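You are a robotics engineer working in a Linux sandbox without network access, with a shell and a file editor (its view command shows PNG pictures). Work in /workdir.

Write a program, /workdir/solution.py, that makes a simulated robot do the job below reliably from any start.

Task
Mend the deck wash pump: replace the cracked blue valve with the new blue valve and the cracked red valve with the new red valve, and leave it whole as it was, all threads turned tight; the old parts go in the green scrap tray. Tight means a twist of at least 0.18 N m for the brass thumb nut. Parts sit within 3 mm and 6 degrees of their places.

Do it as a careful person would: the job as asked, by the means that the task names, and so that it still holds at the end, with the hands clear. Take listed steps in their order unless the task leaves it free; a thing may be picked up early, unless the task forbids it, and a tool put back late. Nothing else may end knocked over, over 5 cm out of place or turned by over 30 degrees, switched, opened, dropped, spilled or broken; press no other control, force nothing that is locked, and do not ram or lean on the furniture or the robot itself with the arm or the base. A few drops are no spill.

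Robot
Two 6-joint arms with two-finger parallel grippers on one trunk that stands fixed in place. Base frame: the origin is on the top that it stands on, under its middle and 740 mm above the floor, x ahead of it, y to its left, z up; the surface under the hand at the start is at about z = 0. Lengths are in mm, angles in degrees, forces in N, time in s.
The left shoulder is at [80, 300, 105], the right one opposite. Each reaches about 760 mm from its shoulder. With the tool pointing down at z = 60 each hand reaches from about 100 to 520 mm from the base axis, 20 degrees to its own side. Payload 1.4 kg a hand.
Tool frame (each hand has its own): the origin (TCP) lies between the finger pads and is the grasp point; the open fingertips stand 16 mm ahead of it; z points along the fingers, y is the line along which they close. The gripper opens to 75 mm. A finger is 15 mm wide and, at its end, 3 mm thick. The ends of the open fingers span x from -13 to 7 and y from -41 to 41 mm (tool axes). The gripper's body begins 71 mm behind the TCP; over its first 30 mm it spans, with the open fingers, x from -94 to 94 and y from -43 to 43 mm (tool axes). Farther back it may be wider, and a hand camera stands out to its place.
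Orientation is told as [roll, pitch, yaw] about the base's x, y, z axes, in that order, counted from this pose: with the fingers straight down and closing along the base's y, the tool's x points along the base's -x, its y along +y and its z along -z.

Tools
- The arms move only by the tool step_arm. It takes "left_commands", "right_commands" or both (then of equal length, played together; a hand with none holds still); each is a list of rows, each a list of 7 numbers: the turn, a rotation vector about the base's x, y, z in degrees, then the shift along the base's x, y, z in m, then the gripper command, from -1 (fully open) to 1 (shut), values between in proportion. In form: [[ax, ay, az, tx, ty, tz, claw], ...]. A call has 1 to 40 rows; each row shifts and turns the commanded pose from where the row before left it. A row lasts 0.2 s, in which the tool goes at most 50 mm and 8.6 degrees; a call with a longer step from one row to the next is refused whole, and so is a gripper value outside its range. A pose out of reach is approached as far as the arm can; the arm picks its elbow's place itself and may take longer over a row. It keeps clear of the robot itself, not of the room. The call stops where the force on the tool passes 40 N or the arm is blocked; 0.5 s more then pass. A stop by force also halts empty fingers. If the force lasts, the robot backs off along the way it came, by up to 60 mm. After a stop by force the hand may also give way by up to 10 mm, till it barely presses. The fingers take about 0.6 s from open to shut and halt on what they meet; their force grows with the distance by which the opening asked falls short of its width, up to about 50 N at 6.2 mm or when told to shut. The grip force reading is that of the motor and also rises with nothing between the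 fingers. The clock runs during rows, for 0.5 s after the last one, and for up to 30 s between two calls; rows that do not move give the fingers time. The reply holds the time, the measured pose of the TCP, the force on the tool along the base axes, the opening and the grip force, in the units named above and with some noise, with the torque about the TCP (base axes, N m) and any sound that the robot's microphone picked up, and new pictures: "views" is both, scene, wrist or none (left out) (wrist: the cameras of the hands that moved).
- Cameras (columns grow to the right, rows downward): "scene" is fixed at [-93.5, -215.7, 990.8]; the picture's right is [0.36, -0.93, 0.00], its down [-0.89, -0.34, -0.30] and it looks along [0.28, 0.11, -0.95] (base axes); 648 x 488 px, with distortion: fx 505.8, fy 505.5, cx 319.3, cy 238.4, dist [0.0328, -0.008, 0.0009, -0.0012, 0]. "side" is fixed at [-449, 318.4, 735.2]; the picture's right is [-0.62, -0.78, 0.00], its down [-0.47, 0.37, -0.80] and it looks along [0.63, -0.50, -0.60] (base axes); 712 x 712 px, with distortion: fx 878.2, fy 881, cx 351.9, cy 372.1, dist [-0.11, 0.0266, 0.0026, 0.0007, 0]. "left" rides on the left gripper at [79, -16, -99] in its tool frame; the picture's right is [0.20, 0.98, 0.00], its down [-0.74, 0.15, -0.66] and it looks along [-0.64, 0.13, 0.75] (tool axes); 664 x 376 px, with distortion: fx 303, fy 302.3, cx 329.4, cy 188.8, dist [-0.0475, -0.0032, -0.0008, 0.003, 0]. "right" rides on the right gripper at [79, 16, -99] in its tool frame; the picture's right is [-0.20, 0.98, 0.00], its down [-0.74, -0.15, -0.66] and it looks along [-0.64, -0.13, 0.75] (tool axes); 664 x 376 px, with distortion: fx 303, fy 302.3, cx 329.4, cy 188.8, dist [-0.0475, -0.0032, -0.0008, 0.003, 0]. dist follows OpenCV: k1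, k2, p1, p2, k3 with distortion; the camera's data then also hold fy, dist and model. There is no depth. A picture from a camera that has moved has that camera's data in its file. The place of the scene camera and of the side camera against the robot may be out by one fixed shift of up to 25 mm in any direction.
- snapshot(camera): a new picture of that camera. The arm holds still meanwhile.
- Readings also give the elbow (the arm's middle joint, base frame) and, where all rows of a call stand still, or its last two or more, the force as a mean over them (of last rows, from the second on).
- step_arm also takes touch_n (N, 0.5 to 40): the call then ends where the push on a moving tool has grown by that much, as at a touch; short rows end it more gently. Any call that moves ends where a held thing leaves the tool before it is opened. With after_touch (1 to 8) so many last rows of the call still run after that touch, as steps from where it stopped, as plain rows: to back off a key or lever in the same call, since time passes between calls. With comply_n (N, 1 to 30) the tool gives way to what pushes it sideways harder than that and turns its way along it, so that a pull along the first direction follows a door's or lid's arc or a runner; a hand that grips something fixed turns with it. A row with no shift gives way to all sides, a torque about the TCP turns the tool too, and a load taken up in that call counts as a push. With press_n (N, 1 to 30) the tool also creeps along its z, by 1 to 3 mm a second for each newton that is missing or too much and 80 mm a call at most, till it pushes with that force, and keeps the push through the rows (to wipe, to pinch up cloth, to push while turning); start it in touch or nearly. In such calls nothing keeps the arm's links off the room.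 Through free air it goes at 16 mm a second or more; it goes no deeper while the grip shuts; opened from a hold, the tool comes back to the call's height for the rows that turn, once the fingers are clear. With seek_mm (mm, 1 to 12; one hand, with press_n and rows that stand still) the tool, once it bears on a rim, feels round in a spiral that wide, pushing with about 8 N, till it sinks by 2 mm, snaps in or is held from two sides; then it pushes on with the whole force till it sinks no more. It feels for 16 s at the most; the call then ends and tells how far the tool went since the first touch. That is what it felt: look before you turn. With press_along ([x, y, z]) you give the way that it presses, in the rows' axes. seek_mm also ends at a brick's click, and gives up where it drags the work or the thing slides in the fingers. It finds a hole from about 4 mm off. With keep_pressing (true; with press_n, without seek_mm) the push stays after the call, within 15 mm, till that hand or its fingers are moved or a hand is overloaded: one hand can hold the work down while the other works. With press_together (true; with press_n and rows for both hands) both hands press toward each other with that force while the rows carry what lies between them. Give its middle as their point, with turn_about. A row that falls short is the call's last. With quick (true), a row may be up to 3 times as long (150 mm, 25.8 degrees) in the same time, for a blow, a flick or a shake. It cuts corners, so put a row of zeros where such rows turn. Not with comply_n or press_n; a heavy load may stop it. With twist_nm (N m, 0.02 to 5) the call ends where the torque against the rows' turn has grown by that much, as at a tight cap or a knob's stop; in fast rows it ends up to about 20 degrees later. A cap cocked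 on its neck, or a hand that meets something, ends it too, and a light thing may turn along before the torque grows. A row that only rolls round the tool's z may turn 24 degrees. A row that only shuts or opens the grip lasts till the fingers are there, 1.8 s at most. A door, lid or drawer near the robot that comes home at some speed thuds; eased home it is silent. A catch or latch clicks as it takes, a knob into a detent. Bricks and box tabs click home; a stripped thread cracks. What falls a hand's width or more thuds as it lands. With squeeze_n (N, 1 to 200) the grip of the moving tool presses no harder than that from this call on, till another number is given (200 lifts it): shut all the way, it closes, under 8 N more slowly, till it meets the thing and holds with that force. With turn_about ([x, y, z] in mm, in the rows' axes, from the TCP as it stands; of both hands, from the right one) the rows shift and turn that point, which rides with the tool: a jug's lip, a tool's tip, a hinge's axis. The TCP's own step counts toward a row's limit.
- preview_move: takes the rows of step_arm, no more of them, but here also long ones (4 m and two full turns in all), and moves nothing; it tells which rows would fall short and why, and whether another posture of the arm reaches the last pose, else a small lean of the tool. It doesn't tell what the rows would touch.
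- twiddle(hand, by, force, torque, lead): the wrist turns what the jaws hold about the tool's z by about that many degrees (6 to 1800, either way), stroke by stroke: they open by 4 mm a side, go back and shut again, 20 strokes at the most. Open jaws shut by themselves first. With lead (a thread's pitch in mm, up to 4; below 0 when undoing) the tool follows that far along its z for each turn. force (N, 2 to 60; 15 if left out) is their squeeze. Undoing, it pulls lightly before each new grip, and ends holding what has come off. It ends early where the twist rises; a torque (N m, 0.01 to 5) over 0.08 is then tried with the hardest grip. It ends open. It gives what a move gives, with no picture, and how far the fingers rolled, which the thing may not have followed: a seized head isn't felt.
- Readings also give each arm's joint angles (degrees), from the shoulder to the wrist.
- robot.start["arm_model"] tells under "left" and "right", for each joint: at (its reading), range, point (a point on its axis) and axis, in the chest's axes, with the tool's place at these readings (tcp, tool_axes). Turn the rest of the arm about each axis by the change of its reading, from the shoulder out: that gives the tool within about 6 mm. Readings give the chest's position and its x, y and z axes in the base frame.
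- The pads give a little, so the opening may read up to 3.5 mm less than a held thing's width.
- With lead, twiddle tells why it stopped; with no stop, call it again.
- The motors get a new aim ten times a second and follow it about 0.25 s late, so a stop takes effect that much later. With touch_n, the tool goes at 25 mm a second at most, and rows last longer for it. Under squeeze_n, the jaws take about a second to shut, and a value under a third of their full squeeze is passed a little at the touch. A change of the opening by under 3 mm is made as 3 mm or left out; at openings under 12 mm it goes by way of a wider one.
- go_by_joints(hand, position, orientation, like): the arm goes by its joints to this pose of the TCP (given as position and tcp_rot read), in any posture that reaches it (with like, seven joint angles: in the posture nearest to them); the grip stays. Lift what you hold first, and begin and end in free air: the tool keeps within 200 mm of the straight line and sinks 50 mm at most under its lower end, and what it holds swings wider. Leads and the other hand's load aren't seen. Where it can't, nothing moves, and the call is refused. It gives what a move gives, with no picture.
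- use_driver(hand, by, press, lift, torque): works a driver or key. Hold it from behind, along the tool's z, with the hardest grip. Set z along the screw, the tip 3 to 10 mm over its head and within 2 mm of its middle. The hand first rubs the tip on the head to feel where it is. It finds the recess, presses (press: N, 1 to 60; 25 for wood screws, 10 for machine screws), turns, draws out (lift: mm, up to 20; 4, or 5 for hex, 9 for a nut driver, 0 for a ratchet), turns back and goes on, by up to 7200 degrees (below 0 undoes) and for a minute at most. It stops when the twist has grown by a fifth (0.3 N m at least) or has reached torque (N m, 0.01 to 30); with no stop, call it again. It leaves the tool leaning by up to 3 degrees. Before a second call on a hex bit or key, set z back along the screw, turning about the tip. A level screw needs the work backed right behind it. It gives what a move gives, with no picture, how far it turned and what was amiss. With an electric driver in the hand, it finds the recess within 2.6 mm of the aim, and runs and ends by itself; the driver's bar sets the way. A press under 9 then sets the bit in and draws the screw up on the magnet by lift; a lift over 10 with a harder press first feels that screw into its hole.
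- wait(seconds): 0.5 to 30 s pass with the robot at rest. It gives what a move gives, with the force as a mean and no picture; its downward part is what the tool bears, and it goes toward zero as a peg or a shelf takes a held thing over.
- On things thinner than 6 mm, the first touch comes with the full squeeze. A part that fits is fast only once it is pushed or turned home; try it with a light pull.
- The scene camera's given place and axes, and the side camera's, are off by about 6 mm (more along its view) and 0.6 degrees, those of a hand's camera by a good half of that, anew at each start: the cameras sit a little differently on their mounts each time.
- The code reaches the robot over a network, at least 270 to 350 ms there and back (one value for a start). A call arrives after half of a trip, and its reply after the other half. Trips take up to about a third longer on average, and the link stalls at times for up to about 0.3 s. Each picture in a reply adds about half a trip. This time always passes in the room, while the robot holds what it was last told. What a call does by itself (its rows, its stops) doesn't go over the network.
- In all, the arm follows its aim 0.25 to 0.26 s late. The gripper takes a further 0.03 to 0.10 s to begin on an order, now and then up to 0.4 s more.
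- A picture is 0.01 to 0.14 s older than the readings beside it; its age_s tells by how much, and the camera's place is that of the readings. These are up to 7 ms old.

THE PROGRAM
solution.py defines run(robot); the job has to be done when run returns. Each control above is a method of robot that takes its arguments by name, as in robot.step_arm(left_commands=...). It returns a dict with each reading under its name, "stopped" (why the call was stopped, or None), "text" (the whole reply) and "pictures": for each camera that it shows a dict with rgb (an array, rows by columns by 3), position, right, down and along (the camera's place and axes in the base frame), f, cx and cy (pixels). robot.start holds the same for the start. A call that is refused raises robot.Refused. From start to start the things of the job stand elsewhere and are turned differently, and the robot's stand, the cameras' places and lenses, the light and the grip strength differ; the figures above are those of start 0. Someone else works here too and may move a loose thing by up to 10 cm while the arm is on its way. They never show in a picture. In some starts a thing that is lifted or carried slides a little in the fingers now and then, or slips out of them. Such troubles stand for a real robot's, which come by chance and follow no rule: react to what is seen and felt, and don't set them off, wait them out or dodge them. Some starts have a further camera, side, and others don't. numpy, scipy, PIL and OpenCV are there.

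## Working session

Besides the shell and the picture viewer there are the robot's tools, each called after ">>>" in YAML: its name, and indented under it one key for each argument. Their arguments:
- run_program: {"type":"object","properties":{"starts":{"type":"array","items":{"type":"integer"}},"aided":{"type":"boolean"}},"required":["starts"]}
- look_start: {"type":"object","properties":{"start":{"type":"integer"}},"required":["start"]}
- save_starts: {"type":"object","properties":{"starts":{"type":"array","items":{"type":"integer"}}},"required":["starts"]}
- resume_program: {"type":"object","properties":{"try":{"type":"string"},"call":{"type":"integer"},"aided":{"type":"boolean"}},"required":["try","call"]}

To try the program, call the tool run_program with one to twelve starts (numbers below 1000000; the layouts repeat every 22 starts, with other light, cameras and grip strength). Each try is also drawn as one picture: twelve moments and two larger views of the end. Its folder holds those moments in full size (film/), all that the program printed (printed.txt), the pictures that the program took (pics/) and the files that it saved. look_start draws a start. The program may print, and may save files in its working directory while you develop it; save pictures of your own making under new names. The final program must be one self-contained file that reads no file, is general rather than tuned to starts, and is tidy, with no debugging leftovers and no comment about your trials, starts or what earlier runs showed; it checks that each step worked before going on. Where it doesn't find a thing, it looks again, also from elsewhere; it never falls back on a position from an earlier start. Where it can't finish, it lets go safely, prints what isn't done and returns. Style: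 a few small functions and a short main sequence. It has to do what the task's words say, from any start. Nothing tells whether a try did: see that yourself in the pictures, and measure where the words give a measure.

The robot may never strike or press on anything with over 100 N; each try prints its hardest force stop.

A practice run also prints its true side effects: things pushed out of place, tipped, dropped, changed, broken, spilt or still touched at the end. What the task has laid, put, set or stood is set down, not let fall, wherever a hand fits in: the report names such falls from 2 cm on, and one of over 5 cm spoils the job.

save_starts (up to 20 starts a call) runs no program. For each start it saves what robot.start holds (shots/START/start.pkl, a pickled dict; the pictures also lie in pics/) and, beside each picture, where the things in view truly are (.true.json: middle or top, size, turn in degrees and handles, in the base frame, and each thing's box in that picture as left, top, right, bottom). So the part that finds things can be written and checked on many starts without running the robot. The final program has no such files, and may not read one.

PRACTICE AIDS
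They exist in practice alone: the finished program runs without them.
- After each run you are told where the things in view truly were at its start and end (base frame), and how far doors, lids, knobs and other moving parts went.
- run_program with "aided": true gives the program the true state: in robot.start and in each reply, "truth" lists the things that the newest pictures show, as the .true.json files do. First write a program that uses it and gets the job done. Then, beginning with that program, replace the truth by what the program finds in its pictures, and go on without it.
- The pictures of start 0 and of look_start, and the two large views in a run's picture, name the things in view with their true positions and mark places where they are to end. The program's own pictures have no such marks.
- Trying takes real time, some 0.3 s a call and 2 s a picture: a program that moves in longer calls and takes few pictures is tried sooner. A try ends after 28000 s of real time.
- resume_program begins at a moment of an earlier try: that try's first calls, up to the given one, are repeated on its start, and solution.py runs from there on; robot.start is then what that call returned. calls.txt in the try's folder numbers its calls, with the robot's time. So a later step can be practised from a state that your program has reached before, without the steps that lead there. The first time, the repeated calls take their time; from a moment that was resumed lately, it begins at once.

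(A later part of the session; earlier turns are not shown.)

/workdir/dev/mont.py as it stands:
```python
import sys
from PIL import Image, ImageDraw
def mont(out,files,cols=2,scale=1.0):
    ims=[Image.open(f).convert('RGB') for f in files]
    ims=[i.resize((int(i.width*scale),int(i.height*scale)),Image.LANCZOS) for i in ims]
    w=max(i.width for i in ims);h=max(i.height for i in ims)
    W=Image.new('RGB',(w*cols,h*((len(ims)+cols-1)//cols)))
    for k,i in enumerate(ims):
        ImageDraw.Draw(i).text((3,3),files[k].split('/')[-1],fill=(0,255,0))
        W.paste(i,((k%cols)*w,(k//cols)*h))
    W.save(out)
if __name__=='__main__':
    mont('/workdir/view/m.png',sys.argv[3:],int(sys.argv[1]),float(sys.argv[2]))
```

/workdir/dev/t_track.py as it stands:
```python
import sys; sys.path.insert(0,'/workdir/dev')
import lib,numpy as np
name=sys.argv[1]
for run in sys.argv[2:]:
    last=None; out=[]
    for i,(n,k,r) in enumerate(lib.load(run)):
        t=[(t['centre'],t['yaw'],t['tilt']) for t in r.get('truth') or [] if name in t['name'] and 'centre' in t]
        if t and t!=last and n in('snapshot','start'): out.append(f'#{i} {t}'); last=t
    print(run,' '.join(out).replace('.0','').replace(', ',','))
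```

```bash
cd /workdir; python dev/mont.py 2 0.5 runs/018_start1/dbg/d051.jpg runs/018_start9/dbg/d075.jpg runs/018_start9/dbg/d098.jpg runs/018_start9/dbg/d116.jpg; awk '/#188 /,/#205 /' runs/018_start1/out.txt | grep -v preview | cut -c1-170; python dev/t_track.py "new blue" 018_start1 | head -20
```

```text
  #188 step r 1  t412.8 p[61.5, -115.4, 27.1] F[-0.7, -0.6, -1.1] Mz -0.01 w30.0 
TROUBLE the fingers missed the new blue valve
  #189 step r 1  t414.0 p[61.5, -115.4, 27.1] F[0.0, 0.2, 0.9] Mz -0.02 w42.0 
  #190 step r 5  t415.8 p[60.5, -115.8, 67.1] F[0.6, -0.3, -2.0] Mz 0.02 w42.0 
  #192 step r 21  t422.5 p[66.3, -110.0, 164.0] F[0.0, 0.4, -0.9] Mz -0.05 w29.2 
  #193 step r 7  t424.8 p[66.7, -113.8, 102.3] F[0.1, 0.1, 0.3] Mz -0.02 w29.2 
  #194 step r 2  t426.0 p[64.1, -110.9, 103.9] F[0.8, 0.4, 0.4] Mz 0.0 w29.2 
  #195 step r 2  t427.3 p[63.8, -110.4, 104.0] F[-0.9, -0.1, -0.3] Mz 0.0 w29.2 
[d052 #196] new blue valve 0.13 11 col 0.18 t0 d [-6.51  2.15  0.  ] true [44.0, -114.0, 13.0] y-92 t0 err [14.8 14.5 -0.8]
[d053 #196] new blue valve 0.21 7 col 0.00 t0 d [3.48 9.23 0.  ] true [44.0, -114.0, 13.0] y-92 t0 err [135.  130.3  89.5]
[d054 #196] new blue valve 0.48 39 col 0.72 t0 d [-2.11  3.32  0.  ] true [44.0, -114.0, 13.0] y-92 t0 err [ 4.8  5.2 -0.5]
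  #197 step r 6  t431.1 p[48.4, -118.6, 51.5] F[0.5, 0.2, 0.8] Mz 0.04 w29.2 
  #198 step r 2  t432.3 p[49.8, -118.6, 48.6] F[0.1, 0.5, 0.8] Mz 0.01 w29.2 
[d055 #199] new blue valve 0.00 0 col 0.00 t0 d [6.37 4.36 0.  ] true [44.0, -114.0, 13.0] y-92 t0 err [137.9 125.4  89.5]
[d056 #199] new blue valve 0.46 44 col 0.78 t0 d [-2.24  3.59  0.  ] true [44.0, -114.0, 13.0] y-92 t0 err [ 4.1  7.2 -0.5]
  #200 step r 9 {'touch_n': 6} t436.6 p[50.6, -117.0, 28.9] F[-0.1, 0.3, 0.7] Mz 0.0 w29.2 
[d057 #201] new blue valve 0.00 0 col 0.00 t0 d [0. 0. 0.] true [44.0, -114.0, 13.0] y-92 t0 err [131.5 121.1  89.5]
[d058 #201] new blue valve 0.25 24 col 0.81 t0 d [-2.61  6.12  0.  ] true [44.0, -114.0, 13.0] y-92 t0 err [ 2.8  9.6 -0.5]
[d059 #201] new blue valve 0.42 41 col 0.80 t0 d [-0.88  1.15  0.  ] true [44.0, -114.0, 13.0] y-92 t0 err [3.7 7.2 0. ]
grasp miss [ 0.13  0.13  0.4   0.34 -1.87  1.25] lean 24 lift 135 level 1.6321629215732258
  #202 step r 3 {'touch_n': 8} t439.8 p[48.4, -117.4, 28.7] F[-0.1, 0.9, 0.7] Mz 0.04 w29.2 
  #203 step r 1 {'squeeze_n': 30} t441.7 p[48.3, -116.9, 29.0] F[0.2, -0.2, 3.9] Mz -0.03 w12.7 
  #204 step r 19  t446.3 p[48.1, -117.3, 164.7] F[0.0, -0.1, -1.9] Mz -0.02 w12.7 
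[d060 #205] new blue valve 0.43 31 col 0.84 t0 d [0.01 0.   1.41] true [41.0, -112.0, 148.0] y-92 t0 err [7.3 3.2 3. ]
  #207 step r 15  t451.4 p[173.3, -3.9, 254.1] F[-0.2, -1.8, -1.8] Mz 0.0 w12.7 
  #208 step r 11  t454.4 p[176.1, -2.5, 137.4] F[-0.1, 1.1, 0.5] Mz -0.03 w12.7 
  #209 step r 2  t455.6 p[176.3, -0.5, 140.4] F[0.5, 0.0, -0.7] Mz 0.0 w12.7 
  #210 step r 2  t456.8 p[173.2, -1.6, 140.0] F[2.0, 1.6, 0.9] Mz 0.0 w12.7 
[d061 #211] pump right 0.52 104 [ 0.11  0.06  0.06  0.76 -1.38 -0.11]
[d062 #211] new blue valve 0.22 16 col 0.87 t0 d [ 0.03 -0.    1.63] true [169.0, 3.0, 124.0] y-125 t1 err [6.1 4.4 2.1]
line up new blue valve [ 0.04 -0.07  0.29  0.04 -0.31  7.84]
  #212 step r 2  t458.8 p[171.8, -1.7, 132.5] F[1.0, 1.0, 1.3] Mz 0.04 w12.7 
  #213 step r 2  t460.0 p[171.9, -1.6, 132.4] F[0.4, -0.6, 0.2] Mz -0.01 w12.7 
  #214 step r 2  t461.2 p[172.7, -0.4, 132.8] F[0.0, 0.6, 0.3] Mz 0.03 w12.7 
[d063 #215] pump right 0.52 117 [ 0.01  0.05 -0.02  0.27 -0.18 -0.  ]
[d064 #215] new blue valve 0.28 20 col 0.92 t0 d [ 0.19 -0.03  0.22] true [168.0, 5.0, 117.0] y-125 t0 err [6.8 3.4 0.3]
line up new blue valve [ 0.03  0.16  0.12 -0.24  1.29  0.8 ]
  #216 step r 2  t463.2 p[172.5, -1.5, 131.4] F[0.4, 1.0, 0.7] Mz -0.02 w12.7 
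  #217 step r 2  t464.4 p[172.4, -1.1, 131.8] F[0.6, 0.5, 0.1] Mz 0.01 w12.7 
  #218 step r 2  t465.6 p[173.3, -1.5, 131.9] F[-1.0, 0.8, -0.3] Mz -0.02 w12.7 
[d065 #219] pump right 0.45 110 [-0.08  0.08 -0.31 -0.11  0.81  0.28]
[d066 #219] new blue valve 0.22 15 col 0.85 t0 d [0.01 0.   1.73] true [168.0, 4.0, 116.0] y-125 t1 err [7.1 3.4 2.1]
line up new blue valve [ 0.11 -0.03  0.18 -0.73  0.8  -0.22]
  #220 step r 2  t467.6 p[174.3, -1.8, 132.0] F[0.2, 0.3, -0.8] Mz -0.03 w12.7 
[d067 #221] pump right 0.53 128 [ 0.01 -0.01 -0.13 -0.07  0.12 -0.  ]
[d068 #221] new blue valve 0.22 16 col 0.86 t0 d [0.02 0.   1.47] true [169.0, 3.0, 116.0] y-125 t1 err [7.2 4.1 2. ]
line up new blue valve [-0.04 -0.26 -0.12  0.32 -0.22  0.01]
  #222 step r 9 {'touch_n': 6} t471.0 p[174.3, -1.6, 118.5] F[-0.5, -1.4, 0.1] Mz 0.02 w12.7 stopped in row 9 (right hand): TOUCH
fit in new blue valve [ 0.38 -0.51 -0.24  0.52  0.03  0.58]
  #223 step r 1  t472.2 p[174.1, -1.6, 118.6] F[-0.1, -0.8, -0.4] Mz -0.01 w29.6 
  #224 step r 4  t473.9 p[175.3, -1.4, 141.1] F[0.5, -0.5, -1.1] Mz -0.01 w29.6 
[d069 #225] pump right 0.60 133 [ 0.07 -0.01 -0.07  0.17  0.39 -0.04]
[d070 #225] new blue valve 0.41 18 col 0.68 t0 d [ 0.43 -0.82 -0.  ] true [169.0, 3.0, 103.0] y-125 t0 err [ 7.4  3.4 -0.5]
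  #226 step r 16  t478.7 p[173.8, -1.0, 254.5] F[0.6, -1.1, -2.4] Mz 0.03 w29.6 
fitted new blue valve [  0.     0.   151.24   0.81   0.44  -0.  ]
KEEP 7 at call 226 t 478.7 real 659 cpu 39
STEP 7 scrap cracked red valve
  #228 step r 5  t482.2 p[172.9, -49.8, 195.0] F[0.5, 1.0, 0.4] Mz -0.02 w29.6 
  #229 step r 2  t483.4 p[172.8, -47.2, 196.1] F[-0.2, -1.7, -1.7] Mz 0.0 w29.6 
[d071 #230] pump right 0.59 143 [ 0.05 -0.13  0.33 -0.55  0.87 -0.53]
[d072 #230] cracked red valve 0.48 14 col 0.76 t0 d [ 0.59 -0.78  0.  ] true [168.0, -42.0, 103.0] y-91 t0 err [ 8.2  2.1 -0.5]
  #231 step r 6  t486.4 p[172.6, -49.7, 139.9] F[0.1, 1.5, 0.0] Mz -0.01 w29.6 
  #232 step r 2  t487.6 p[172.8, -48.6, 140.5] F[0.4, 0.4, 1.0] Mz -0.01 w29.6 
[d073 #233] pump right 0.51 174 [-0.03  0.26  0.06 -0.75  0.21  0.89]
[d074 #233] cracked red valve 0.48 18 col 0.76 t0 d [-0.32  0.78  0.  ] true [168.0, -42.0, 103.0] y-91 t0 err [ 8.   2.8 -0.5]
  #234 step r 9 {'touch_n': 6} t491.1 p[173.9, -48.8, 121.1] F[0.5, 0.7, 0.2] Mz 0.01 w29.6 
[d075 #235] pump right 0.50 193 [ 0.02  0.25 -0.01 -0.49  0.13  0.44]
[d076 #235] cracked red valve 0.30 23 col 0.72 t0 d [-0.22 -0.05  0.  ] true [168.0, -42.0, 103.0] y-91 t0 err [ 7.8  2.3 -0.3]
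grasp miss [ 0.1   0.19 -0.17  0.06 -0.7   0.04] lean 12 lift 75 level 0.08011483404870035
  #236 step r 1 {'squeeze_n': 30} t493.8 p[173.4, -48.7, 120.7] F[0.2, 1.1, 2.7] Mz 0.0 w12.7 
  #237 step r 9  t496.5 p[174.3, -47.0, 195.6] F[-0.7, -0.3, -1.4] Mz 0.04 w12.7 
[d077 #238] cracked red valve 0.27 18 col 0.80 t0 d [ 0.08 -0.    1.04] true [169.0, -40.0, 178.0] y-91 t0 err [8.3 2.5 0.4]
  #240 step r 15  t501.7 p[203.3, -280.9, 137.2] F[0.5, 0.9, 0.4] Mz -0.02 w12.7 
  #241 step r 8  t504.1 p[199.9, -279.6, 61.8] F[-0.3, 0.8, 0.1] Mz -0.04 w12.7 
  #242 step r 2  t505.3 p[202.4, -279.9, 60.6] F[-0.1, 0.4, -0.2] Mz -0.03 w12.7 
[d078 #243] cracked red valve 0.39 25 col 0.75 t0 d [0.04 0.   0.1 ] true [201.0, -280.0, 44.0] y-90 t1 err [ 9.4 -0.5  1.8]
[d079 #243] scrap tray 0.37 68 col 0.85 t0 d [-0.09  1.    0.  ] true [203.0, -257.0, 13.0] y-94 t0 err [ 9.   1.  -0.5]
  #244 step r 17 {'touch_n': 6} t509.7 p[203.8, -278.2, 33.2] F[-0.6, -0.6, 2.0] Mz -0.01 w12.7 stopped in row 14 (right hand): TOUCH
set down cracked red valve [1.05 0.27 1.9 ] tilt 0.0
  #245 step r 1  t510.9 p[203.6, -277.3, 33.0] F[-0.7, -0.4, -0.7] Mz 0.03 w29.6 
  #246 step r 4  t512.5 p[205.1, -276.8, 58.5] F[-0.9, 0.4, -1.0] Mz -0.02 w29.6 
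[d080 #247] cracked red valve 0.60 55 col 0.81 t0 d [ 0.06  1.26 -0.  ] true [203.0, -278.0, 17.0] y-90 t0 err [ 9.   0.6 -0.5]
  #248 step r 13  t516.8 p[203.9, -276.4, 137.2] F[0.1, 0.5, -0.9] Mz -0.02 w29.6 
KEEP 8 at call 248 t 516.8 real 716 cpu 43
STEP 8 mount new red valve
  #250 step r 26  t524.6 p[165.5, -170.1, 135.5] F[-0.4, 1.1, 0.6] Mz -0.02 w29.6 
  #251 step r 4  t526.2 p[163.9, -169.4, 104.2] F[-0.3, 0.3, 0.2] Mz 0.01 w29.6 
[d081 #252] new red valve 0.50 40 col 0.90 t0 d [-0.32  1.06 -0.  ] true [166.0, -163.0, 13.0] y-82 t0 err [ 9.6  1.2 -0.5]
  #253 step r 6  t529.0 p[164.3, -167.8, 50.3] F[0.8, 0.7, 1.6] Mz 0.0 w29.6 
[d082 #254] new red valve 0.51 48 col 0.93 t0 d [-0.45  0.73 -0.  ] true [166.0, -163.0, 13.0] y-82 t0 err [ 9.1  2.  -0.5]
  #255 step r 13 {'touch_n': 6} t533.3 p[165.0, -168.6, 31.2] F[-0.9, -0.5, 0.7] Mz -0.02 w29.6 
[d083 #256] new red valve 0.53 54 col 0.92 t0 d [ 0.45 -0.19 -0.  ] true [166.0, -163.0, 13.0] y-82 t0 err [ 9.9  1.5 -0.7]
grasp miss [-0.   -0.24  0.34 -1.17 -0.83 -0.9 ] lean 12 lift 105 level 0.059839827274867474
  #257 step r 2 {'touch_n': 8} t535.3 p[164.4, -167.5, 29.8] F[0.9, -0.5, 1.1] Mz 0.04 w29.6 
  #258 step r 1 {'squeeze_n': 30} t537.1 p[163.9, -166.9, 28.9] F[-0.3, -2.1, 1.3] Mz 0.0 w12.7 
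  #259 step r 16  t541.2 p[164.4, -167.3, 132.8] F[-0.2, -0.7, -0.7] Mz -0.02 w12.7 
[d084 #260] new red valve 0.35 22 col 0.92 t0 d [-0.08 -0.14 -0.91] true [165.0, -163.0, 116.0] y-82 t0 err [11.2  1.7 -0.3]
  #262 step r 25  t548.2 p[175.0, -48.7, 196.2] F[-0.5, -1.3, -2.1] Mz -0.01 w12.7 
  #263 step r 6  t550.2 p[171.2, -51.0, 142.4] F[0.8, 1.0, 0.5] Mz -0.02 w12.7 
  #264 step r 2  t551.4 p[172.6, -49.8, 143.5] F[0.0, -1.1, -0.5] Mz 0.0 w12.7 
[d085 #265] pump right 0.56 167 [ 0.06  0.07 -0.03 -0.55  0.51 -0.08]
[d086 #265] new red valve 0.34 22 col 0.90 t0 d [ 0.   -0.   -0.08] true [167.0, -44.0, 127.0] y25 t1 err [ 8.5  4.4 -1.7]
line up new red valve [-0.15 -0.08  0.01  0.06  0.65  8.93]
  #266 step r 2  t553.4 p[173.3, -49.4, 135.1] F[0.3, 0.2, -0.2] Mz -0.02 w12.7 
  #267 step r 2  t554.6 p[173.3, -50.4, 133.3] F[0.9, 0.1, -0.8] Mz -0.02 w12.7 
  #268 step r 2  t555.8 p[172.3, -49.7, 134.1] F[1.4, 0.4, 1.2] Mz 0.0 w12.7 
[d087 #269] pump right 0.50 156 [ 0.05  0.14  0.15  0.16 -1.1  -0.15]
[d088 #269] new red valve 0.35 22 col 0.89 t0 d [-0.03  0.    0.09] true [168.0, -45.0, 117.0] y25 t0 err [ 7.4  5.3 -1. ]
line up new red valve [ 0.18  0.    0.21 -0.41 -0.27 -0.43]
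  #270 step r 9 {'touch_n': 6} t559.4 p[172.0, -47.5, 119.3] F[0.2, 0.2, 1.3] Mz 0.02 w12.7 stopped in row 9 (right hand): TOUCH
fit in new red valve [-0.   -0.43  0.36  2.03  0.67 -1.28]
  #271 step r 1  t560.6 p[172.1, -47.6, 119.4] F[-0.1, 0.9, -0.1] Mz -0.01 w29.6 
  #272 step r 4  t562.2 p[173.5, -47.9, 143.0] F[-0.1, -1.0, -0.3] Mz -0.02 w29.6 
[d089 #273] pump right 0.49 155 [-0.01  0.08 -0.11 -0.58  0.77  0.36]
[d090 #273] new red valve 0.60 23 col 0.52 t0 d [ 0.11 -0.55  0.  ] true [168.0, -43.0, 103.0] y26 t0 err [ 7.9  2.9 -0.5]
  #274 step r 7  t565.3 p[173.1, -47.0, 194.1] F[-0.1, -2.2, -0.9] Mz 0.01 w29.6 
fitted new red valve [  0.    -0.   175.28   0.55   0.12   0.  ]
KEEP 9 at call 274 t 565.3 real 782 cpu 47
STEP 9 mount pump head
  #276 step r 13  t569.2 p[227.8, -299.4, 195.2] F[0.5, -0.1, 0.1] Mz 0.01 w29.6 
  #278 step l 4  t572.2 p[293.5, 286.0, 174.0] F[-1.6, 0.1, -1.2] Mz -0.03 w51.7 
  #279 step l 6  t574.2 p[293.8, 287.5, 117.8] F[0.0, -0.1, -0.1] Mz 0.04 w51.7 
  #280 step l 2  t575.5 p[293.3, 286.4, 117.6] F[0.1, 0.9, 1.0] Mz -0.02 w51.7 
  #281 step l 2  t576.6 p[293.7, 286.4, 116.7] F[-0.4, 0.2, -0.2] Mz -0.03 w51.7 
[d091 #282] pump head 0.45 64 col 1.00 t0 d [ 1.52 -0.59 -0.32] true [297.0, 286.0, 20.0] y0 t0 err [ 4.3  4.2 -2. ]
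  #283 step l 6  t579.4 p[294.6, 286.1, 63.7] F[0.2, -0.4, 0.3] Mz 0.0 w51.7 
  #284 step l 2  t580.6 p[295.9, 284.5, 60.6] F[0.0, 0.6, 0.0] Mz 0.03 w51.7 
  #285 step l 2  t581.8 p[295.9, 284.5, 60.5] F[1.4, 0.0, 0.3] Mz 0.03 w51.7 
[d092 #286] pump head 0.43 77 col 1.00 t0 d [-0.8  -0.29 -0.16] true [297.0, 286.0, 20.0] y0 t0 err [ 3.4  3.9 -1.9]
  #287 step l 10 {'touch_n': 6} t585.3 p[296.3, 283.7, 40.8] F[-0.4, 0.9, 1.6] Mz 0.01 w51.7 
[d093 #288] pump head 0.38 75 col 1.00 t0 d [ 0.42 -0.59  0.3 ] true [297.0, 286.0, 20.0] y0 t0 err [ 4.1  3.4 -1.6]
[d094 #288] pump head 0.00 0 col 1.00 t0 d [0. 0. 0.] true [297.0, 286.0, 20.0] y0 t0 err [-121.  -302.5  100. ]
[d095 #288] pump head 0.47 91 col 1.00 t0 d [78.6  79.39 -1.53] true [297.0, 286.0, 20.0] y0 t0 err [ 2.3  3.4 -1.5]
grasp miss [ 0.21 -0.22  0.14 -0.93 -1.49 -0.1 ] lean 12 lift 135 level -0.8723520945202097
  #289 step l 2 {'touch_n': 8} t589.2 p[296.4, 285.2, 40.8] F[0.5, -0.8, -0.6] Mz 0.01 w51.7 
  #290 step l 1 {'squeeze_n': 45} t590.8 p[296.6, 286.0, 40.7] F[0.4, 0.0, 0.6] Mz 0.02 w32.6 
  #291 step l 19  t595.5 p[297.3, 287.2, 174.5] F[-0.7, 0.4, -2.7] Mz 0.02 w32.6 
[d096 #292] pump head 0.63 103 col 1.00 t0 d [ 1.02  0.45 -0.35] true [297.0, 287.0, 154.0] y0 t0 err [ 6.2  5.2 -3.1]
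  #294 step l 24  t602.3 p[170.9, -13.2, 191.1] F[-0.3, 1.5, -4.3] Mz -0.02 w32.6 
  #295 step l 2  t603.5 p[168.8, -9.1, 187.2] F[0.3, -1.6, -0.5] Mz -0.01 w32.6 
  #296 step l 2  t604.8 p[169.4, -10.1, 186.8] F[0.3, 0.8, -1.9] Mz 0.03 w32.6 
[d097 #297] pump left 0.59 27 [-0.06 -0.08 -0.01 -0.34 -0.38 -0.28]
  #298 step l 5  t607.2 p[170.4, -12.3, 211.0] F[-0.8, 1.4, -3.2] Mz -0.02 w32.6 
  #300 step l 5  t609.5 p[154.3, 26.9, 208.3] F[1.4, -1.6, -0.9] Mz 0.01 w32.6 
[d098 #301] pump left 0.62 61 [ 0.16  0.01  0.13 -0.21 -1.04  0.02]
  #303 step l 7  t614.5 p[176.6, 3.9, 194.8] F[1.3, -1.9, -0.2] Mz -0.01 w32.6 
[d099 #304] pump left 0.51 37 [ 0.12  0.26 -0.68  0.75  0.62 -0.05]
TROUBLE the pump is not where it was
[d100 #305] pump head 0.63 104 col 1.00 t9 d [0.23 1.63 0.51] true [177.0, -3.0, 171.0] y-113 t9 err [7.8 3.1 0.4]
  #307 step l 5  t619.5 p[174.6, -10.5, 192.8] F[-0.9, 1.3, -3.0] Mz -0.03 w32.6 
  #308 step l 2  t620.7 p[172.3, -13.5, 185.7] F[1.2, -2.9, 0.1] Mz -0.07 w32.6 
[d101 #309] pump left 0.59 43 [-0.22 -0.01  0.12  0.27  0.13 -0.06]
[d102 #309] pump head 0.65 106 col 1.00 t0 d [ 0.4  -0.06 -0.14] true [170.0, -20.0, 161.0] y-91 t0 err [ 8.5  2.5 -0.3]
line up pump head [ 0.23 -0.26  0.08  1.28  1.1   7.65]
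  #310 step l 2  t622.7 p[171.7, -12.9, 177.5] F[0.8, -2.0, -1.0] Mz -0.03 w32.6 
  #311 step l 2  t623.9 p[171.5, -13.8, 179.3] F[-1.0, 0.9, -2.6] Mz 0.0 w32.6 
  #312 step l 2  t625.1 p[171.6, -13.4, 179.0] F[0.8, -1.3, -1.7] Mz -0.02 w32.6 
[d103 #313] pump left 0.71 59 [-0.05 -0.05  0.2  -0.44  0.35 -0.2 ]
[d104 #313] pump head 0.65 107 col 1.00 t0 d [-0.05  0.2  -0.23] true [169.0, -20.0, 155.0] y-91 t0 err [ 9.   2.8 -1.1]
line up pump head [-0.39 -0.16  0.04  1.34  0.45  1.  ]
  #314 step l 2  t627.1 p[170.5, -11.6, 176.9] F[-0.1, -2.1, -1.4] Mz -0.01 w32.6 
  #315 step l 2  t628.4 p[170.2, -11.8, 177.0] F[-0.3, -0.5, -2.4] Mz 0.02 w32.6 
  #316 step l 2  t629.6 p[169.9, -11.9, 177.6] F[0.1, -0.3, -1.5] Mz -0.01 w32.6 
[d105 #317] pump left 0.69 59 [ 0.    0.02  0.21  0.18  1.22 -0.02]
[d106 #317] pump head 0.65 107 col 1.00 t0 d [-0.22  0.05  0.59] true [169.0, -18.0, 153.0] y-91 t0 err [7.9 2.3 0.1]
line up pump head [ 0.25 -0.06 -0.02 -0.68 -0.01  0.14]
  #318 step l 17 {'touch_n': 6} t634.6 p[169.6, -12.5, 144.3] F[-0.6, 0.8, -1.6] Mz -0.01 w32.6 stopped in row 17 (left hand): TOUCH
fit in pump head [ 0.53 -0.37  0.2  -0.02 -0.89 -0.13]
  #319 step l 1  t635.8 p[169.6, -12.4, 144.3] F[0.1, 0.3, -1.4] Mz 0.01 w51.6 
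  #320 step l 4  t637.4 p[169.4, -12.3, 169.9] F[-0.3, 1.0, -1.0] Mz 0.0 w51.6 
[d107 #321] pump left 0.57 145 [ 0.16 -0.07  0.07  0.09  0.71 -0.67]
[d108 #321] pump head 0.61 104 col 1.00 t0 d [-0.33  0.29  0.04] true [168.0, -19.0, 120.0] y-91 t0 err [9.1 2.9 0. ]
  #322 step l 4  t639.7 p[169.8, -13.1, 193.4] F[-1.1, 2.3, -1.1] Mz 0.02 w51.6 
fitted pump head [-0.    0.    0.08 -0.28 -0.34  0.04]
KEEP 10 at call 322 t 639.7 real 901 cpu 57
STEP 10 fasten thumb nut
  #324 step l 9  t643.8 p[261.2, 171.9, 151.4] F[2.3, 0.0, 0.8] Mz 0.0 w42.2 
  #325 step l 6  t645.8 p[260.9, 170.1, 99.7] F[1.4, 0.1, 1.0] Mz 0.0 w42.2 
  #326 step l 2  t647.0 p[261.0, 170.7, 95.4] F[1.9, -0.7, 0.3] Mz -0.02 w42.2 
[d109 #327] thumb nut 0.52 31 col 0.84 t0 d [ 2.77  1.38 -0.  ] true [265.0, 169.0, 8.0] y174 t0 err [ 5.6  5.7 -0.4]
  #328 step l 6  t649.7 p[263.0, 171.3, 40.5] F[-0.1, -0.3, 0.3] Mz 0.04 w42.2 
[d110 #329] thumb nut 0.41 30 col 0.88 t0 d [-0.79 -0.21 -0.  ] true [265.0, 169.0, 8.0] y174 t0 err [ 4.8  5.5 -0.4]
  #330 step l 13 {'touch_n': 6} t653.8 p[264.3, 171.9, 20.3] F[-0.3, 0.3, 0.4] Mz 0.02 w42.2 
[d111 #331] thumb nut 0.32 26 col 0.88 t0 d [-0.21 -0.17 -0.  ] true [265.0, 169.0, 8.0] y174 t0 err [ 4.9  5.4 -0.5]
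grasp miss [ 0.01 -0.23 -0.29 -0.31  0.9  -0.07] lean 0 lift 135 level -0.20096430132138376
  #332 step l 1 {'squeeze_n': 25} t656.3 p[264.7, 171.5, 19.6] F[-0.9, -0.1, -0.9] Mz 0.01 w27.0 
  #333 step l 19  t660.9 p[266.0, 171.8, 153.6] F[-0.9, 1.0, -0.8] Mz -0.01 w27.0 
  #335 step l 17  t665.6 p[174.6, 42.1, 166.8] F[0.0, -0.3, -0.3] Mz -0.01 w27.0 
  #336 step l 2  t666.8 p[172.6, 44.2, 160.8] F[1.2, -0.9, 0.4] Mz -0.04 w27.0 
  #337 step l 2  t668.1 p[174.8, 43.2, 159.2] F[-0.5, 0.4, -0.8] Mz -0.01 w27.0 
[d112 #338] pump left 0.66 144 [-0.03  0.33  0.15  0.2  -1.21 -0.41]
[d113 #338] thumb nut 0.39 24 col 0.86 t1 d [ 0.15 -0.05 -0.07] true [170.0, 40.0, 146.0] y-102 t1 err [7.8 1.1 1. ]
line up thumb nut [ 0.51  0.36 -0.14 -0.25 -0.63  7.5 ]
  #339 step l 2  t670.1 p[175.3, 42.4, 152.2] F[0.3, -1.1, -0.4] Mz 0.02 w27.0 
  #340 step l 2  t671.3 p[174.7, 43.1, 151.3] F[0.1, 1.4, -0.9] Mz -0.05 w27.0 
  #341 step l 2  t672.5 p[174.8, 43.0, 151.4] F[0.3, 1.4, -1.5] Mz 0.0 w27.0 
[d114 #342] pump left 0.64 146 [-0.1   0.17 -0.12 -0.88 -1.08 -0.14]
[d115 #342] thumb nut 0.44 27 col 0.86 t0 d [ 0.15 -0.05  0.09] true [171.0, 40.0, 138.0] y-102 t1 err [7.2 0.6 1.5]
line up thumb nut [-0.23 -0.04  0.22  0.6  -1.86 -0.11]
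  #343 step l 2  t674.5 p[172.5, 42.9, 151.4] F[1.1, -1.1, -0.9] Mz -0.04 w27.0 
  #344 step l 2  t675.8 p[172.6, 42.9, 151.3] F[0.1, -0.6, -0.4] Mz -0.02 w27.0 
  #345 step l 2  t677.0 p[172.6, 43.5, 151.2] F[-0.7, -1.5, -0.6] Mz 0.03 w27.0 
[d116 #346] pump left 0.57 134 [-0.09  0.22  0.01 -0.08 -0.48 -0.06]
[d117 #346] thumb nut 0.41 25 col 0.87 t0 d [ 0.03  0.   -0.04] true [169.0, 40.0, 138.0] y-102 t1 err [7.  0.9 1.4]
line up thumb nut [-0.15  0.05  0.05 -0.64  0.24 -0.3 ]
  #347 step l 5 {'touch_n': 4} t679.2 p[173.1, 43.2, 148.7] F[0.8, -0.5, 0.1] Mz 0.03 w26.1 stopped in row 3 (left hand): TOUCH
on stud [-0.32 -0.22  0.17 -0.63 -0.11  7.23] 6.592414597724115
  #348 step l 12 {'quick': True} t682.4 p[172.5, 47.2, 147.2] F[-2.0, -2.6, 4.4] Mz 0.02 w26.1 
first stroke 0.2952421029889365
  #349 step l 4  t684.1 p[172.1, 47.2, 147.8] F[1.0, 1.3, -9.5] Mz -0.01 w26.1 
  #350 step l 15 {'quick': True} t688.1 p[174.6, 43.9, 149.5] F[1.2, -1.5, 1.2] Mz -0.02 w36.1 
  #351 step l 13 {'squeeze_n': 25, 'twist_nm': 0.12, 'quick': True} t692.4 p[171.0, 47.1, 146.7] F[-2.4, -1.6, 9.1] Mz 0.04 w26.5 
  #352 step l 15 {'quick': True} t696.4 p[173.5, 43.2, 147.5] F[0.0, -1.2, 0.5] Mz -0.02 w36.5 
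  #353 step l 13 {'squeeze_n': 25, 'twist_nm': 0.12, 'quick': True} t700.8 p[172.3, 47.4, 145.4] F[-0.5, -1.9, 6.1] Mz -0.01 w27.0 
  #354 step l 15 {'quick': True} t704.9 p[173.6, 42.8, 145.1] F[0.9, -0.6, 0.0] Mz 0.02 w36.1 
  #355 step l 13 {'squeeze_n': 25, 'twist_nm': 0.12, 'quick': True} t708.9 p[172.2, 47.6, 144.3] F[-0.3, -0.3, 0.5] Mz 0.03 w26.3 
  #356 step l 15 {'quick': True} t712.9 p[173.1, 43.7, 146.0] F[0.1, 0.0, 0.7] Mz -0.02 w36.1 
  #357 step l 13 {'squeeze_n': 25, 'twist_nm': 0.12, 'quick': True} t717.0 p[172.0, 47.2, 144.3] F[-0.2, -0.2, 3.9] Mz 0.03 w26.7 
  #358 step l 15 {'quick': True} t720.9 p[173.3, 43.5, 144.7] F[1.0, -1.2, 0.7] Mz -0.03 w35.8 
  #359 step l 13 {'squeeze_n': 25, 'twist_nm': 0.12, 'quick': True} t724.7 p[172.4, 47.0, 143.5] F[0.1, -1.2, 1.9] Mz 0.02 w26.9 
  #360 step l 15 {'quick': True} t728.7 p[173.1, 43.4, 145.6] F[0.3, 0.7, -0.6] Mz -0.01 w35.9 
  #361 step l 13 {'squeeze_n': 25, 'twist_nm': 0.12, 'quick': True} t733.0 p[171.9, 47.0, 144.1] F[-2.2, -1.1, 6.8] Mz -0.05 w26.1 
  #362 step l 15 {'quick': True} t737.0 p[173.8, 42.1, 145.0] F[-0.8, 2.0, -1.0] Mz -0.04 w36.1 
  #363 step l 13 {'squeeze_n': 25, 'twist_nm': 0.12, 'quick': True} t742.2 p[172.9, 47.2, 142.9] F[-0.7, -0.9, 5.6] Mz 0.03 w26.9 
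  #364 step l 15 {'quick': True} t746.0 p[174.2, 43.1, 142.1] F[1.2, -0.5, 0.4] Mz -0.03 w35.9 
  #365 step l 13 {'squeeze_n': 25, 'twist_nm': 0.12, 'quick': True} t750.5 p[172.1, 47.4, 141.2] F[-0.1, -0.9, 3.5] Mz 0.02 w26.8 
  #366 step l 15 {'quick': True} t754.3 p[171.9, 43.5, 142.5] F[1.2, -0.7, 0.9] Mz -0.01 w35.8 
  #367 step l 13 {'squeeze_n': 25, 'twist_nm': 0.12, 'quick': True} t756.5 p[172.4, 41.9, 143.4] F[2.4, -0.2, 2.5] Mz -0.11 w26.3 stopped in row 4 (left hand): the torque
  #368 step l 1  t757.8 p[171.9, 42.0, 143.2] F[0.5, -0.9, 0.3] Mz 0.0 w36.1 
  #369 step l 4 {'quick': True} t759.4 p[170.4, 41.7, 144.4] F[-0.9, 1.3, -1.4] Mz 0.01 w36.1 
  #370 step l 2  t760.6 p[170.4, 41.7, 144.4] F[-0.2, 2.3, -0.8] Mz 0.02 w36.1 
  #371 step l 2  t761.8 p[169.9, 41.8, 143.3] F[0.3, -0.1, 0.2] Mz 0.0 w36.1 
  #372 step l 2  t763.0 p[170.9, 42.9, 143.1] F[0.7, -0.4, 0.1] Mz 0.02 w36.1 
  #373 step l 1 {'squeeze_n': 45} t764.4 p[170.9, 42.2, 143.5] F[0.7, -2.5, 2.5] Mz -0.02 w26.7 
  #374 step l 3  t765.9 p[170.9, 42.3, 143.5] F[0.1, -1.5, 0.9] Mz -0.03 w26.7 
  #375 step l 2  t767.1 p[170.2, 42.1, 143.7] F[-1.0, 0.5, 0.1] Mz 0.15 w26.4 
  #376 step l 2  t768.3 p[170.4, 42.3, 143.8] F[-1.7, 1.2, 0.3] Mz 0.15 w26.0 
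  #377 step l 2  t769.5 p[170.3, 42.0, 143.7] F[-0.8, 1.4, 0.2] Mz 0.25 w25.7 
  #378 step l 2  t770.7 p[170.1, 42.0, 143.7] F[0.1, 1.3, -0.1] Mz 0.32 w25.7 
  #379 step l 2  t772.0 p[169.8, 42.2, 143.7] F[1.0, -1.3, 1.1] Mz 0.43 w25.7 
  #380 step l 1  t773.2 p[170.3, 43.2, 143.5] F[0.0, 0.9, -0.3] Mz -0.01 w41.9 
  #381 step l 5  t775.1 p[170.2, 44.6, 169.0] F[-0.7, 1.2, -1.4] Mz 0.02 w41.9 
[d118 #382] pump left 0.53 279 [ 0.44 -0.47  0.18 -0.37  1.52 -0.12]
[d119 #382] thumb nut 0.32 23 col 0.90 t0 d [ 1.43 -0.46 -0.  ] true [169.0, 39.0, 130.0] y-134 t0 err [ 7.9  1.3 -0.4]
nut [-0.    0.   -0.5   0.45  1.43 -0.  ]
KEEP 11 at call 382 t 775.1 real 1150 cpu 61
STEP 11 fasten thumb nut
  #384 step l 14  t780.1 p[228.2, 301.2, 195.4] F[0.8, -0.5, 0.9] Mz -0.02 w41.9 
  #386 step r 17  t785.7 p[250.3, -157.8, 156.8] F[-0.5, 0.3, 0.4] Mz -0.04 w41.7 
  #387 step r 7  t787.9 p[255.6, -154.9, 95.3] F[1.4, 0.1, 0.3] Mz 0.02 w41.7 
  #388 step r 2  t789.1 p[253.4, -156.4, 94.3] F[1.3, 0.7, 0.7] Mz 0.01 w41.7 
[d120 #389] thumb nut 0.45 26 col 0.88 t0 d [ 2.21 -2.6   0.  ] true [254.0, -154.0, 8.0] y110 t0 err [ 8.2  0.5 -0.4]
  #390 step r 6  t791.8 p[254.1, -156.7, 41.7] F[-0.8, 0.1, -0.4] Mz 0.03 w41.7 
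  #391 step r 2  t793.0 p[255.6, -159.0, 39.2] F[-0.1, -0.5, 0.7] Mz 0.03 w41.7 
[d121 #392] thumb nut 0.45 32 col 0.89 t0 d [-0.14 -0.08 -0.  ] true [254.0, -154.0, 8.0] y110 t0 err [ 8.1  0.5 -0.4]
  #393 step r 10 {'touch_n': 6} t796.5 p[256.5, -158.2, 19.7] F[0.1, 0.4, 0.7] Mz 0.03 w41.7 
[d122 #394] thumb nut 0.37 30 col 0.90 t0 d [-1.11  0.68 -0.  ] true [254.0, -154.0, 8.0] y110 t0 err [ 7.   1.2 -0.4]
grasp miss [-0.09  0.2  -0.31 -0.58 -1.48  0.74] lean 0 lift 135 level -0.040996731999968894
  #395 step r 2 {'touch_n': 8} t798.4 p[254.6, -158.9, 19.5] F[1.2, 0.6, -0.7] Mz -0.02 w41.7 
  #396 step r 1 {'squeeze_n': 25} t800.2 p[255.5, -158.7, 19.9] F[0.4, 0.4, 0.2] Mz 0.02 w27.0 
  #397 step r 19  t804.8 p[254.9, -158.8, 153.8] F[-0.6, -0.6, -1.3] Mz 0.0 w27.0 
  #399 step r 17  t809.5 p[168.2, -81.4, 163.7] F[-0.8, 0.1, -1.2] Mz -0.03 w26.8 
  #400 step r 2  t810.8 p[168.3, -82.7, 157.5] F[0.2, 0.8, 0.2] Mz -0.01 w26.8 
[d123 #401] pump right 0.38 194 [-0.06 -0.68 -0.07 -1.02  1.77  0.8 ]
[d124 #401] thumb nut 0.49 29 col 0.88 t0 d [-0.02 -0.01 -0.12] true [163.0, -79.0, 146.0] y-132 t0 err [9.7 1.6 1.5]
line up thumb nut [ 0.08 -0.61  0.08  2.01  2.76  7.84]
  #402 step r 2  t812.8 p[168.8, -80.6, 150.4] F[0.5, 0.2, -0.1] Mz 0.02 w26.8 
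  #403 step r 2  t814.0 p[169.2, -80.6, 150.2] F[-0.9, 0.4, -0.1] Mz -0.01 w26.8 
  #404 step r 2  t815.2 p[170.7, -80.0, 149.6] F[-0.7, -1.9, -1.3] Mz 0.02 w26.8 
[d125 #405] pump right 0.40 212 [ 0.16 -0.44 -0.14 -0.45  0.29 -0.35]
[d126 #405] thumb nut 0.52 30 col 0.84 t0 d [-0.02 -0.02 -0.57] true [165.0, -76.0, 138.0] y-131 t1 err [9.7 1.2 1.2]
line up thumb nut [-0.   -0.24  0.22 -0.04  0.25 -0.25]
  #406 step r 5 {'touch_n': 4} t817.5 p[171.4, -80.5, 147.2] F[-0.3, -2.7, -1.8] Mz 0.01 w26.7 stopped in row 3 (right hand): TOUCH
on stud [ 0.29  0.04 -0.03 -0.99  0.71  7.1 ] 7.305730005320811
  #407 step r 12 {'quick': True} t820.7 p[166.4, -80.7, 148.9] F[-0.1, -0.2, 0.0] Mz 0.01 w26.7 
first stroke -1.0886862718192845
  #408 step r 4  t822.3 p[166.8, -80.9, 149.6] F[-1.7, 0.4, -13.3] Mz 0.01 w26.7 
  #409 step r 15 {'quick': True} t826.6 p[171.4, -78.4, 146.7] F[0.1, -0.1, 0.1] Mz 0.03 w36.7 
  #410 step r 13 {'squeeze_n': 25, 'twist_nm': 0.12, 'quick': True} t830.6 p[166.2, -80.5, 148.2] F[1.1, 1.3, -0.5] Mz -0.02 w27.0 
  #411 step r 15 {'quick': True} t834.5 p[171.0, -78.1, 145.5] F[0.2, 0.5, 0.5] Mz 0.0 w36.0 
  #412 step r 13 {'squeeze_n': 25, 'twist_nm': 0.12, 'quick': True} t838.5 p[166.5, -81.2, 146.5] F[1.0, 0.7, 1.3] Mz 0.03 w26.3 
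  #413 step r 15 {'quick': True} t842.5 p[170.4, -78.2, 145.3] F[0.0, -0.1, 0.7] Mz -0.01 w36.1 
  #414 step r 13 {'squeeze_n': 25, 'twist_nm': 0.12, 'quick': True} t846.8 p[166.5, -81.6, 146.7] F[0.7, -0.2, 0.0] Mz 0.01 w26.9 
  #415 step r 15 {'quick': True} t850.9 p[170.3, -79.4, 145.2] F[0.7, 0.8, 0.5] Mz -0.02 w35.9 
  #416 step r 13 {'squeeze_n': 25, 'twist_nm': 0.12, 'quick': True} t855.7 p[166.2, -81.4, 146.2] F[1.2, 0.8, 2.0] Mz 0.01 w26.8 
  #417 step r 15 {'quick': True} t859.8 p[170.7, -79.2, 143.8] F[0.9, 0.6, 0.7] Mz 0.02 w35.8 
  #418 step r 13 {'squeeze_n': 25, 'twist_nm': 0.12, 'quick': True} t864.2 p[166.3, -81.3, 144.8] F[0.2, 1.0, -1.1] Mz 0.02 w26.3 
  #419 step r 15 {'quick': True} t868.3 p[169.9, -80.1, 142.5] F[1.1, 0.7, 1.0] Mz -0.02 w36.1 
  #420 step r 13 {'squeeze_n': 25, 'twist_nm': 0.12, 'quick': True} t872.5 p[167.3, -82.0, 144.1] F[0.9, 1.1, -1.1] Mz 0.08 w26.9 
  #421 step r 15 {'quick': True} t876.5 p[171.3, -79.4, 143.0] F[0.1, 0.9, 1.8] Mz -0.02 w35.9 
  #422 step r 13 {'squeeze_n': 25, 'twist_nm': 0.12, 'quick': True} t880.9 p[166.5, -81.4, 144.0] F[0.5, 0.8, -5.7] Mz -0.02 w26.7 
  #423 step r 15 {'quick': True} t884.9 p[169.6, -79.7, 141.0] F[1.0, 0.4, 0.6] Mz 0.0 w36.7 
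  #424 step r 13 {'squeeze_n': 25, 'twist_nm': 0.12, 'quick': True} t889.2 p[168.8, -82.9, 143.7] F[-1.0, -0.6, -1.8] Mz -0.1 w26.1 stopped in row 11 (right hand): the to
  #425 step r 1  t890.4 p[168.7, -82.8, 143.6] F[-0.4, -0.6, -0.9] Mz -0.03 w36.1 
  #426 step r 6 {'quick': True} t892.5 p[172.4, -81.1, 142.4] F[0.2, -0.1, -0.1] Mz 0.0 w36.1 
  #427 step r 2  t893.8 p[172.3, -81.1, 142.5] F[0.5, 0.9, -0.4] Mz -0.03 w36.1 
  #428 step r 1 {'squeeze_n': 45} t895.2 p[172.0, -81.2, 142.3] F[1.1, 0.6, -0.8] Mz -0.04 w25.7 
  #429 step r 3  t896.6 p[172.0, -81.2, 142.3] F[0.6, 1.4, 0.4] Mz 0.01 w25.7 
  #430 step r 2  t897.8 p[172.3, -81.6, 142.6] F[0.0, -0.3, -0.5] Mz 0.16 w25.7 
  #431 step r 2  t899.1 p[172.2, -81.6, 142.4] F[0.2, -0.1, 0.1] Mz 0.09 w25.7 
  #432 step r 2  t900.3 p[172.3, -81.7, 142.6] F[-0.4, 0.7, 0.4] Mz 0.18 w25.7 
  #433 step r 2  t901.5 p[172.1, -81.9, 142.7] F[1.0, 1.8, 0.2] Mz 0.2 w25.7 
  #434 step r 2  t902.7 p[172.4, -82.0, 142.8] F[-0.3, 0.4, -0.3] Mz 0.24 w25.7 
  #435 step r 2  t903.9 p[172.0, -82.2, 142.6] F[0.7, 1.4, -0.6] Mz 0.23 w25.7 
  #436 step r 2  t905.1 p[171.9, -82.4, 142.7] F[0.6, 2.6, -0.3] Mz 0.25 w25.7 
  #437 step r 2  t906.4 p[171.9, -82.4, 142.7] F[-0.4, -0.6, -0.8] Mz 0.27 w25.7 
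  #438 step r 2  t907.6 p[171.6, -82.5, 142.8] F[0.8, 1.8, 0.5] Mz 0.35 w25.9 
  #439 step r 1  t908.8 p[171.4, -81.6, 143.7] F[0.9, 0.0, -0.9] Mz 0.0 w41.9 
  #440 step r 5  t910.6 p[170.7, -82.4, 170.1] F[-1.1, -1.3, -0.7] Mz -0.01 w41.9 
[d127 #441] pump right 0.48 348 [-0.05 -0.5  -0.03 -1.12  1.13 -0.17]
[d128 #441] thumb nut 0.44 31 col 0.88 t0 d [-0.06 -0.34  0.  ] true [167.0, -77.0, 130.0] y-137 t0 err [ 7.4  0.4 -0.3]
nut [ 0.   -0.    0.23  0.34 -0.05  0.  ]
KEEP 12 at call 441 t 910.6 real 1404 cpu 64
STEP 12 tuck 
  #443 step r 12  t915.1 p[229.0, -301.8, 196.2] F[1.1, -0.2, 0.7] Mz -0.02 w41.9 
KEEP 13 at call 443 t 915.1 real 1408 cpu 64
018_start1 #0 [([55,-108,13],-88,0)] #196 [([44,-114,13],-92,0)] #205 [([41,-112,148],-92,0)] #211 [([169,3,124],-125,1)] #215 [([168,5,117],-125,0)] #219 [([168,4,116],-125,1)] #221 [([169,3,116],-125,1)] #225 [([169,3,103],-125,0)] #321 [([169,3,102],-125,0)] #382 [([169,4,102],-125,0)] #441 [([168,3,102],-126,0)]
```

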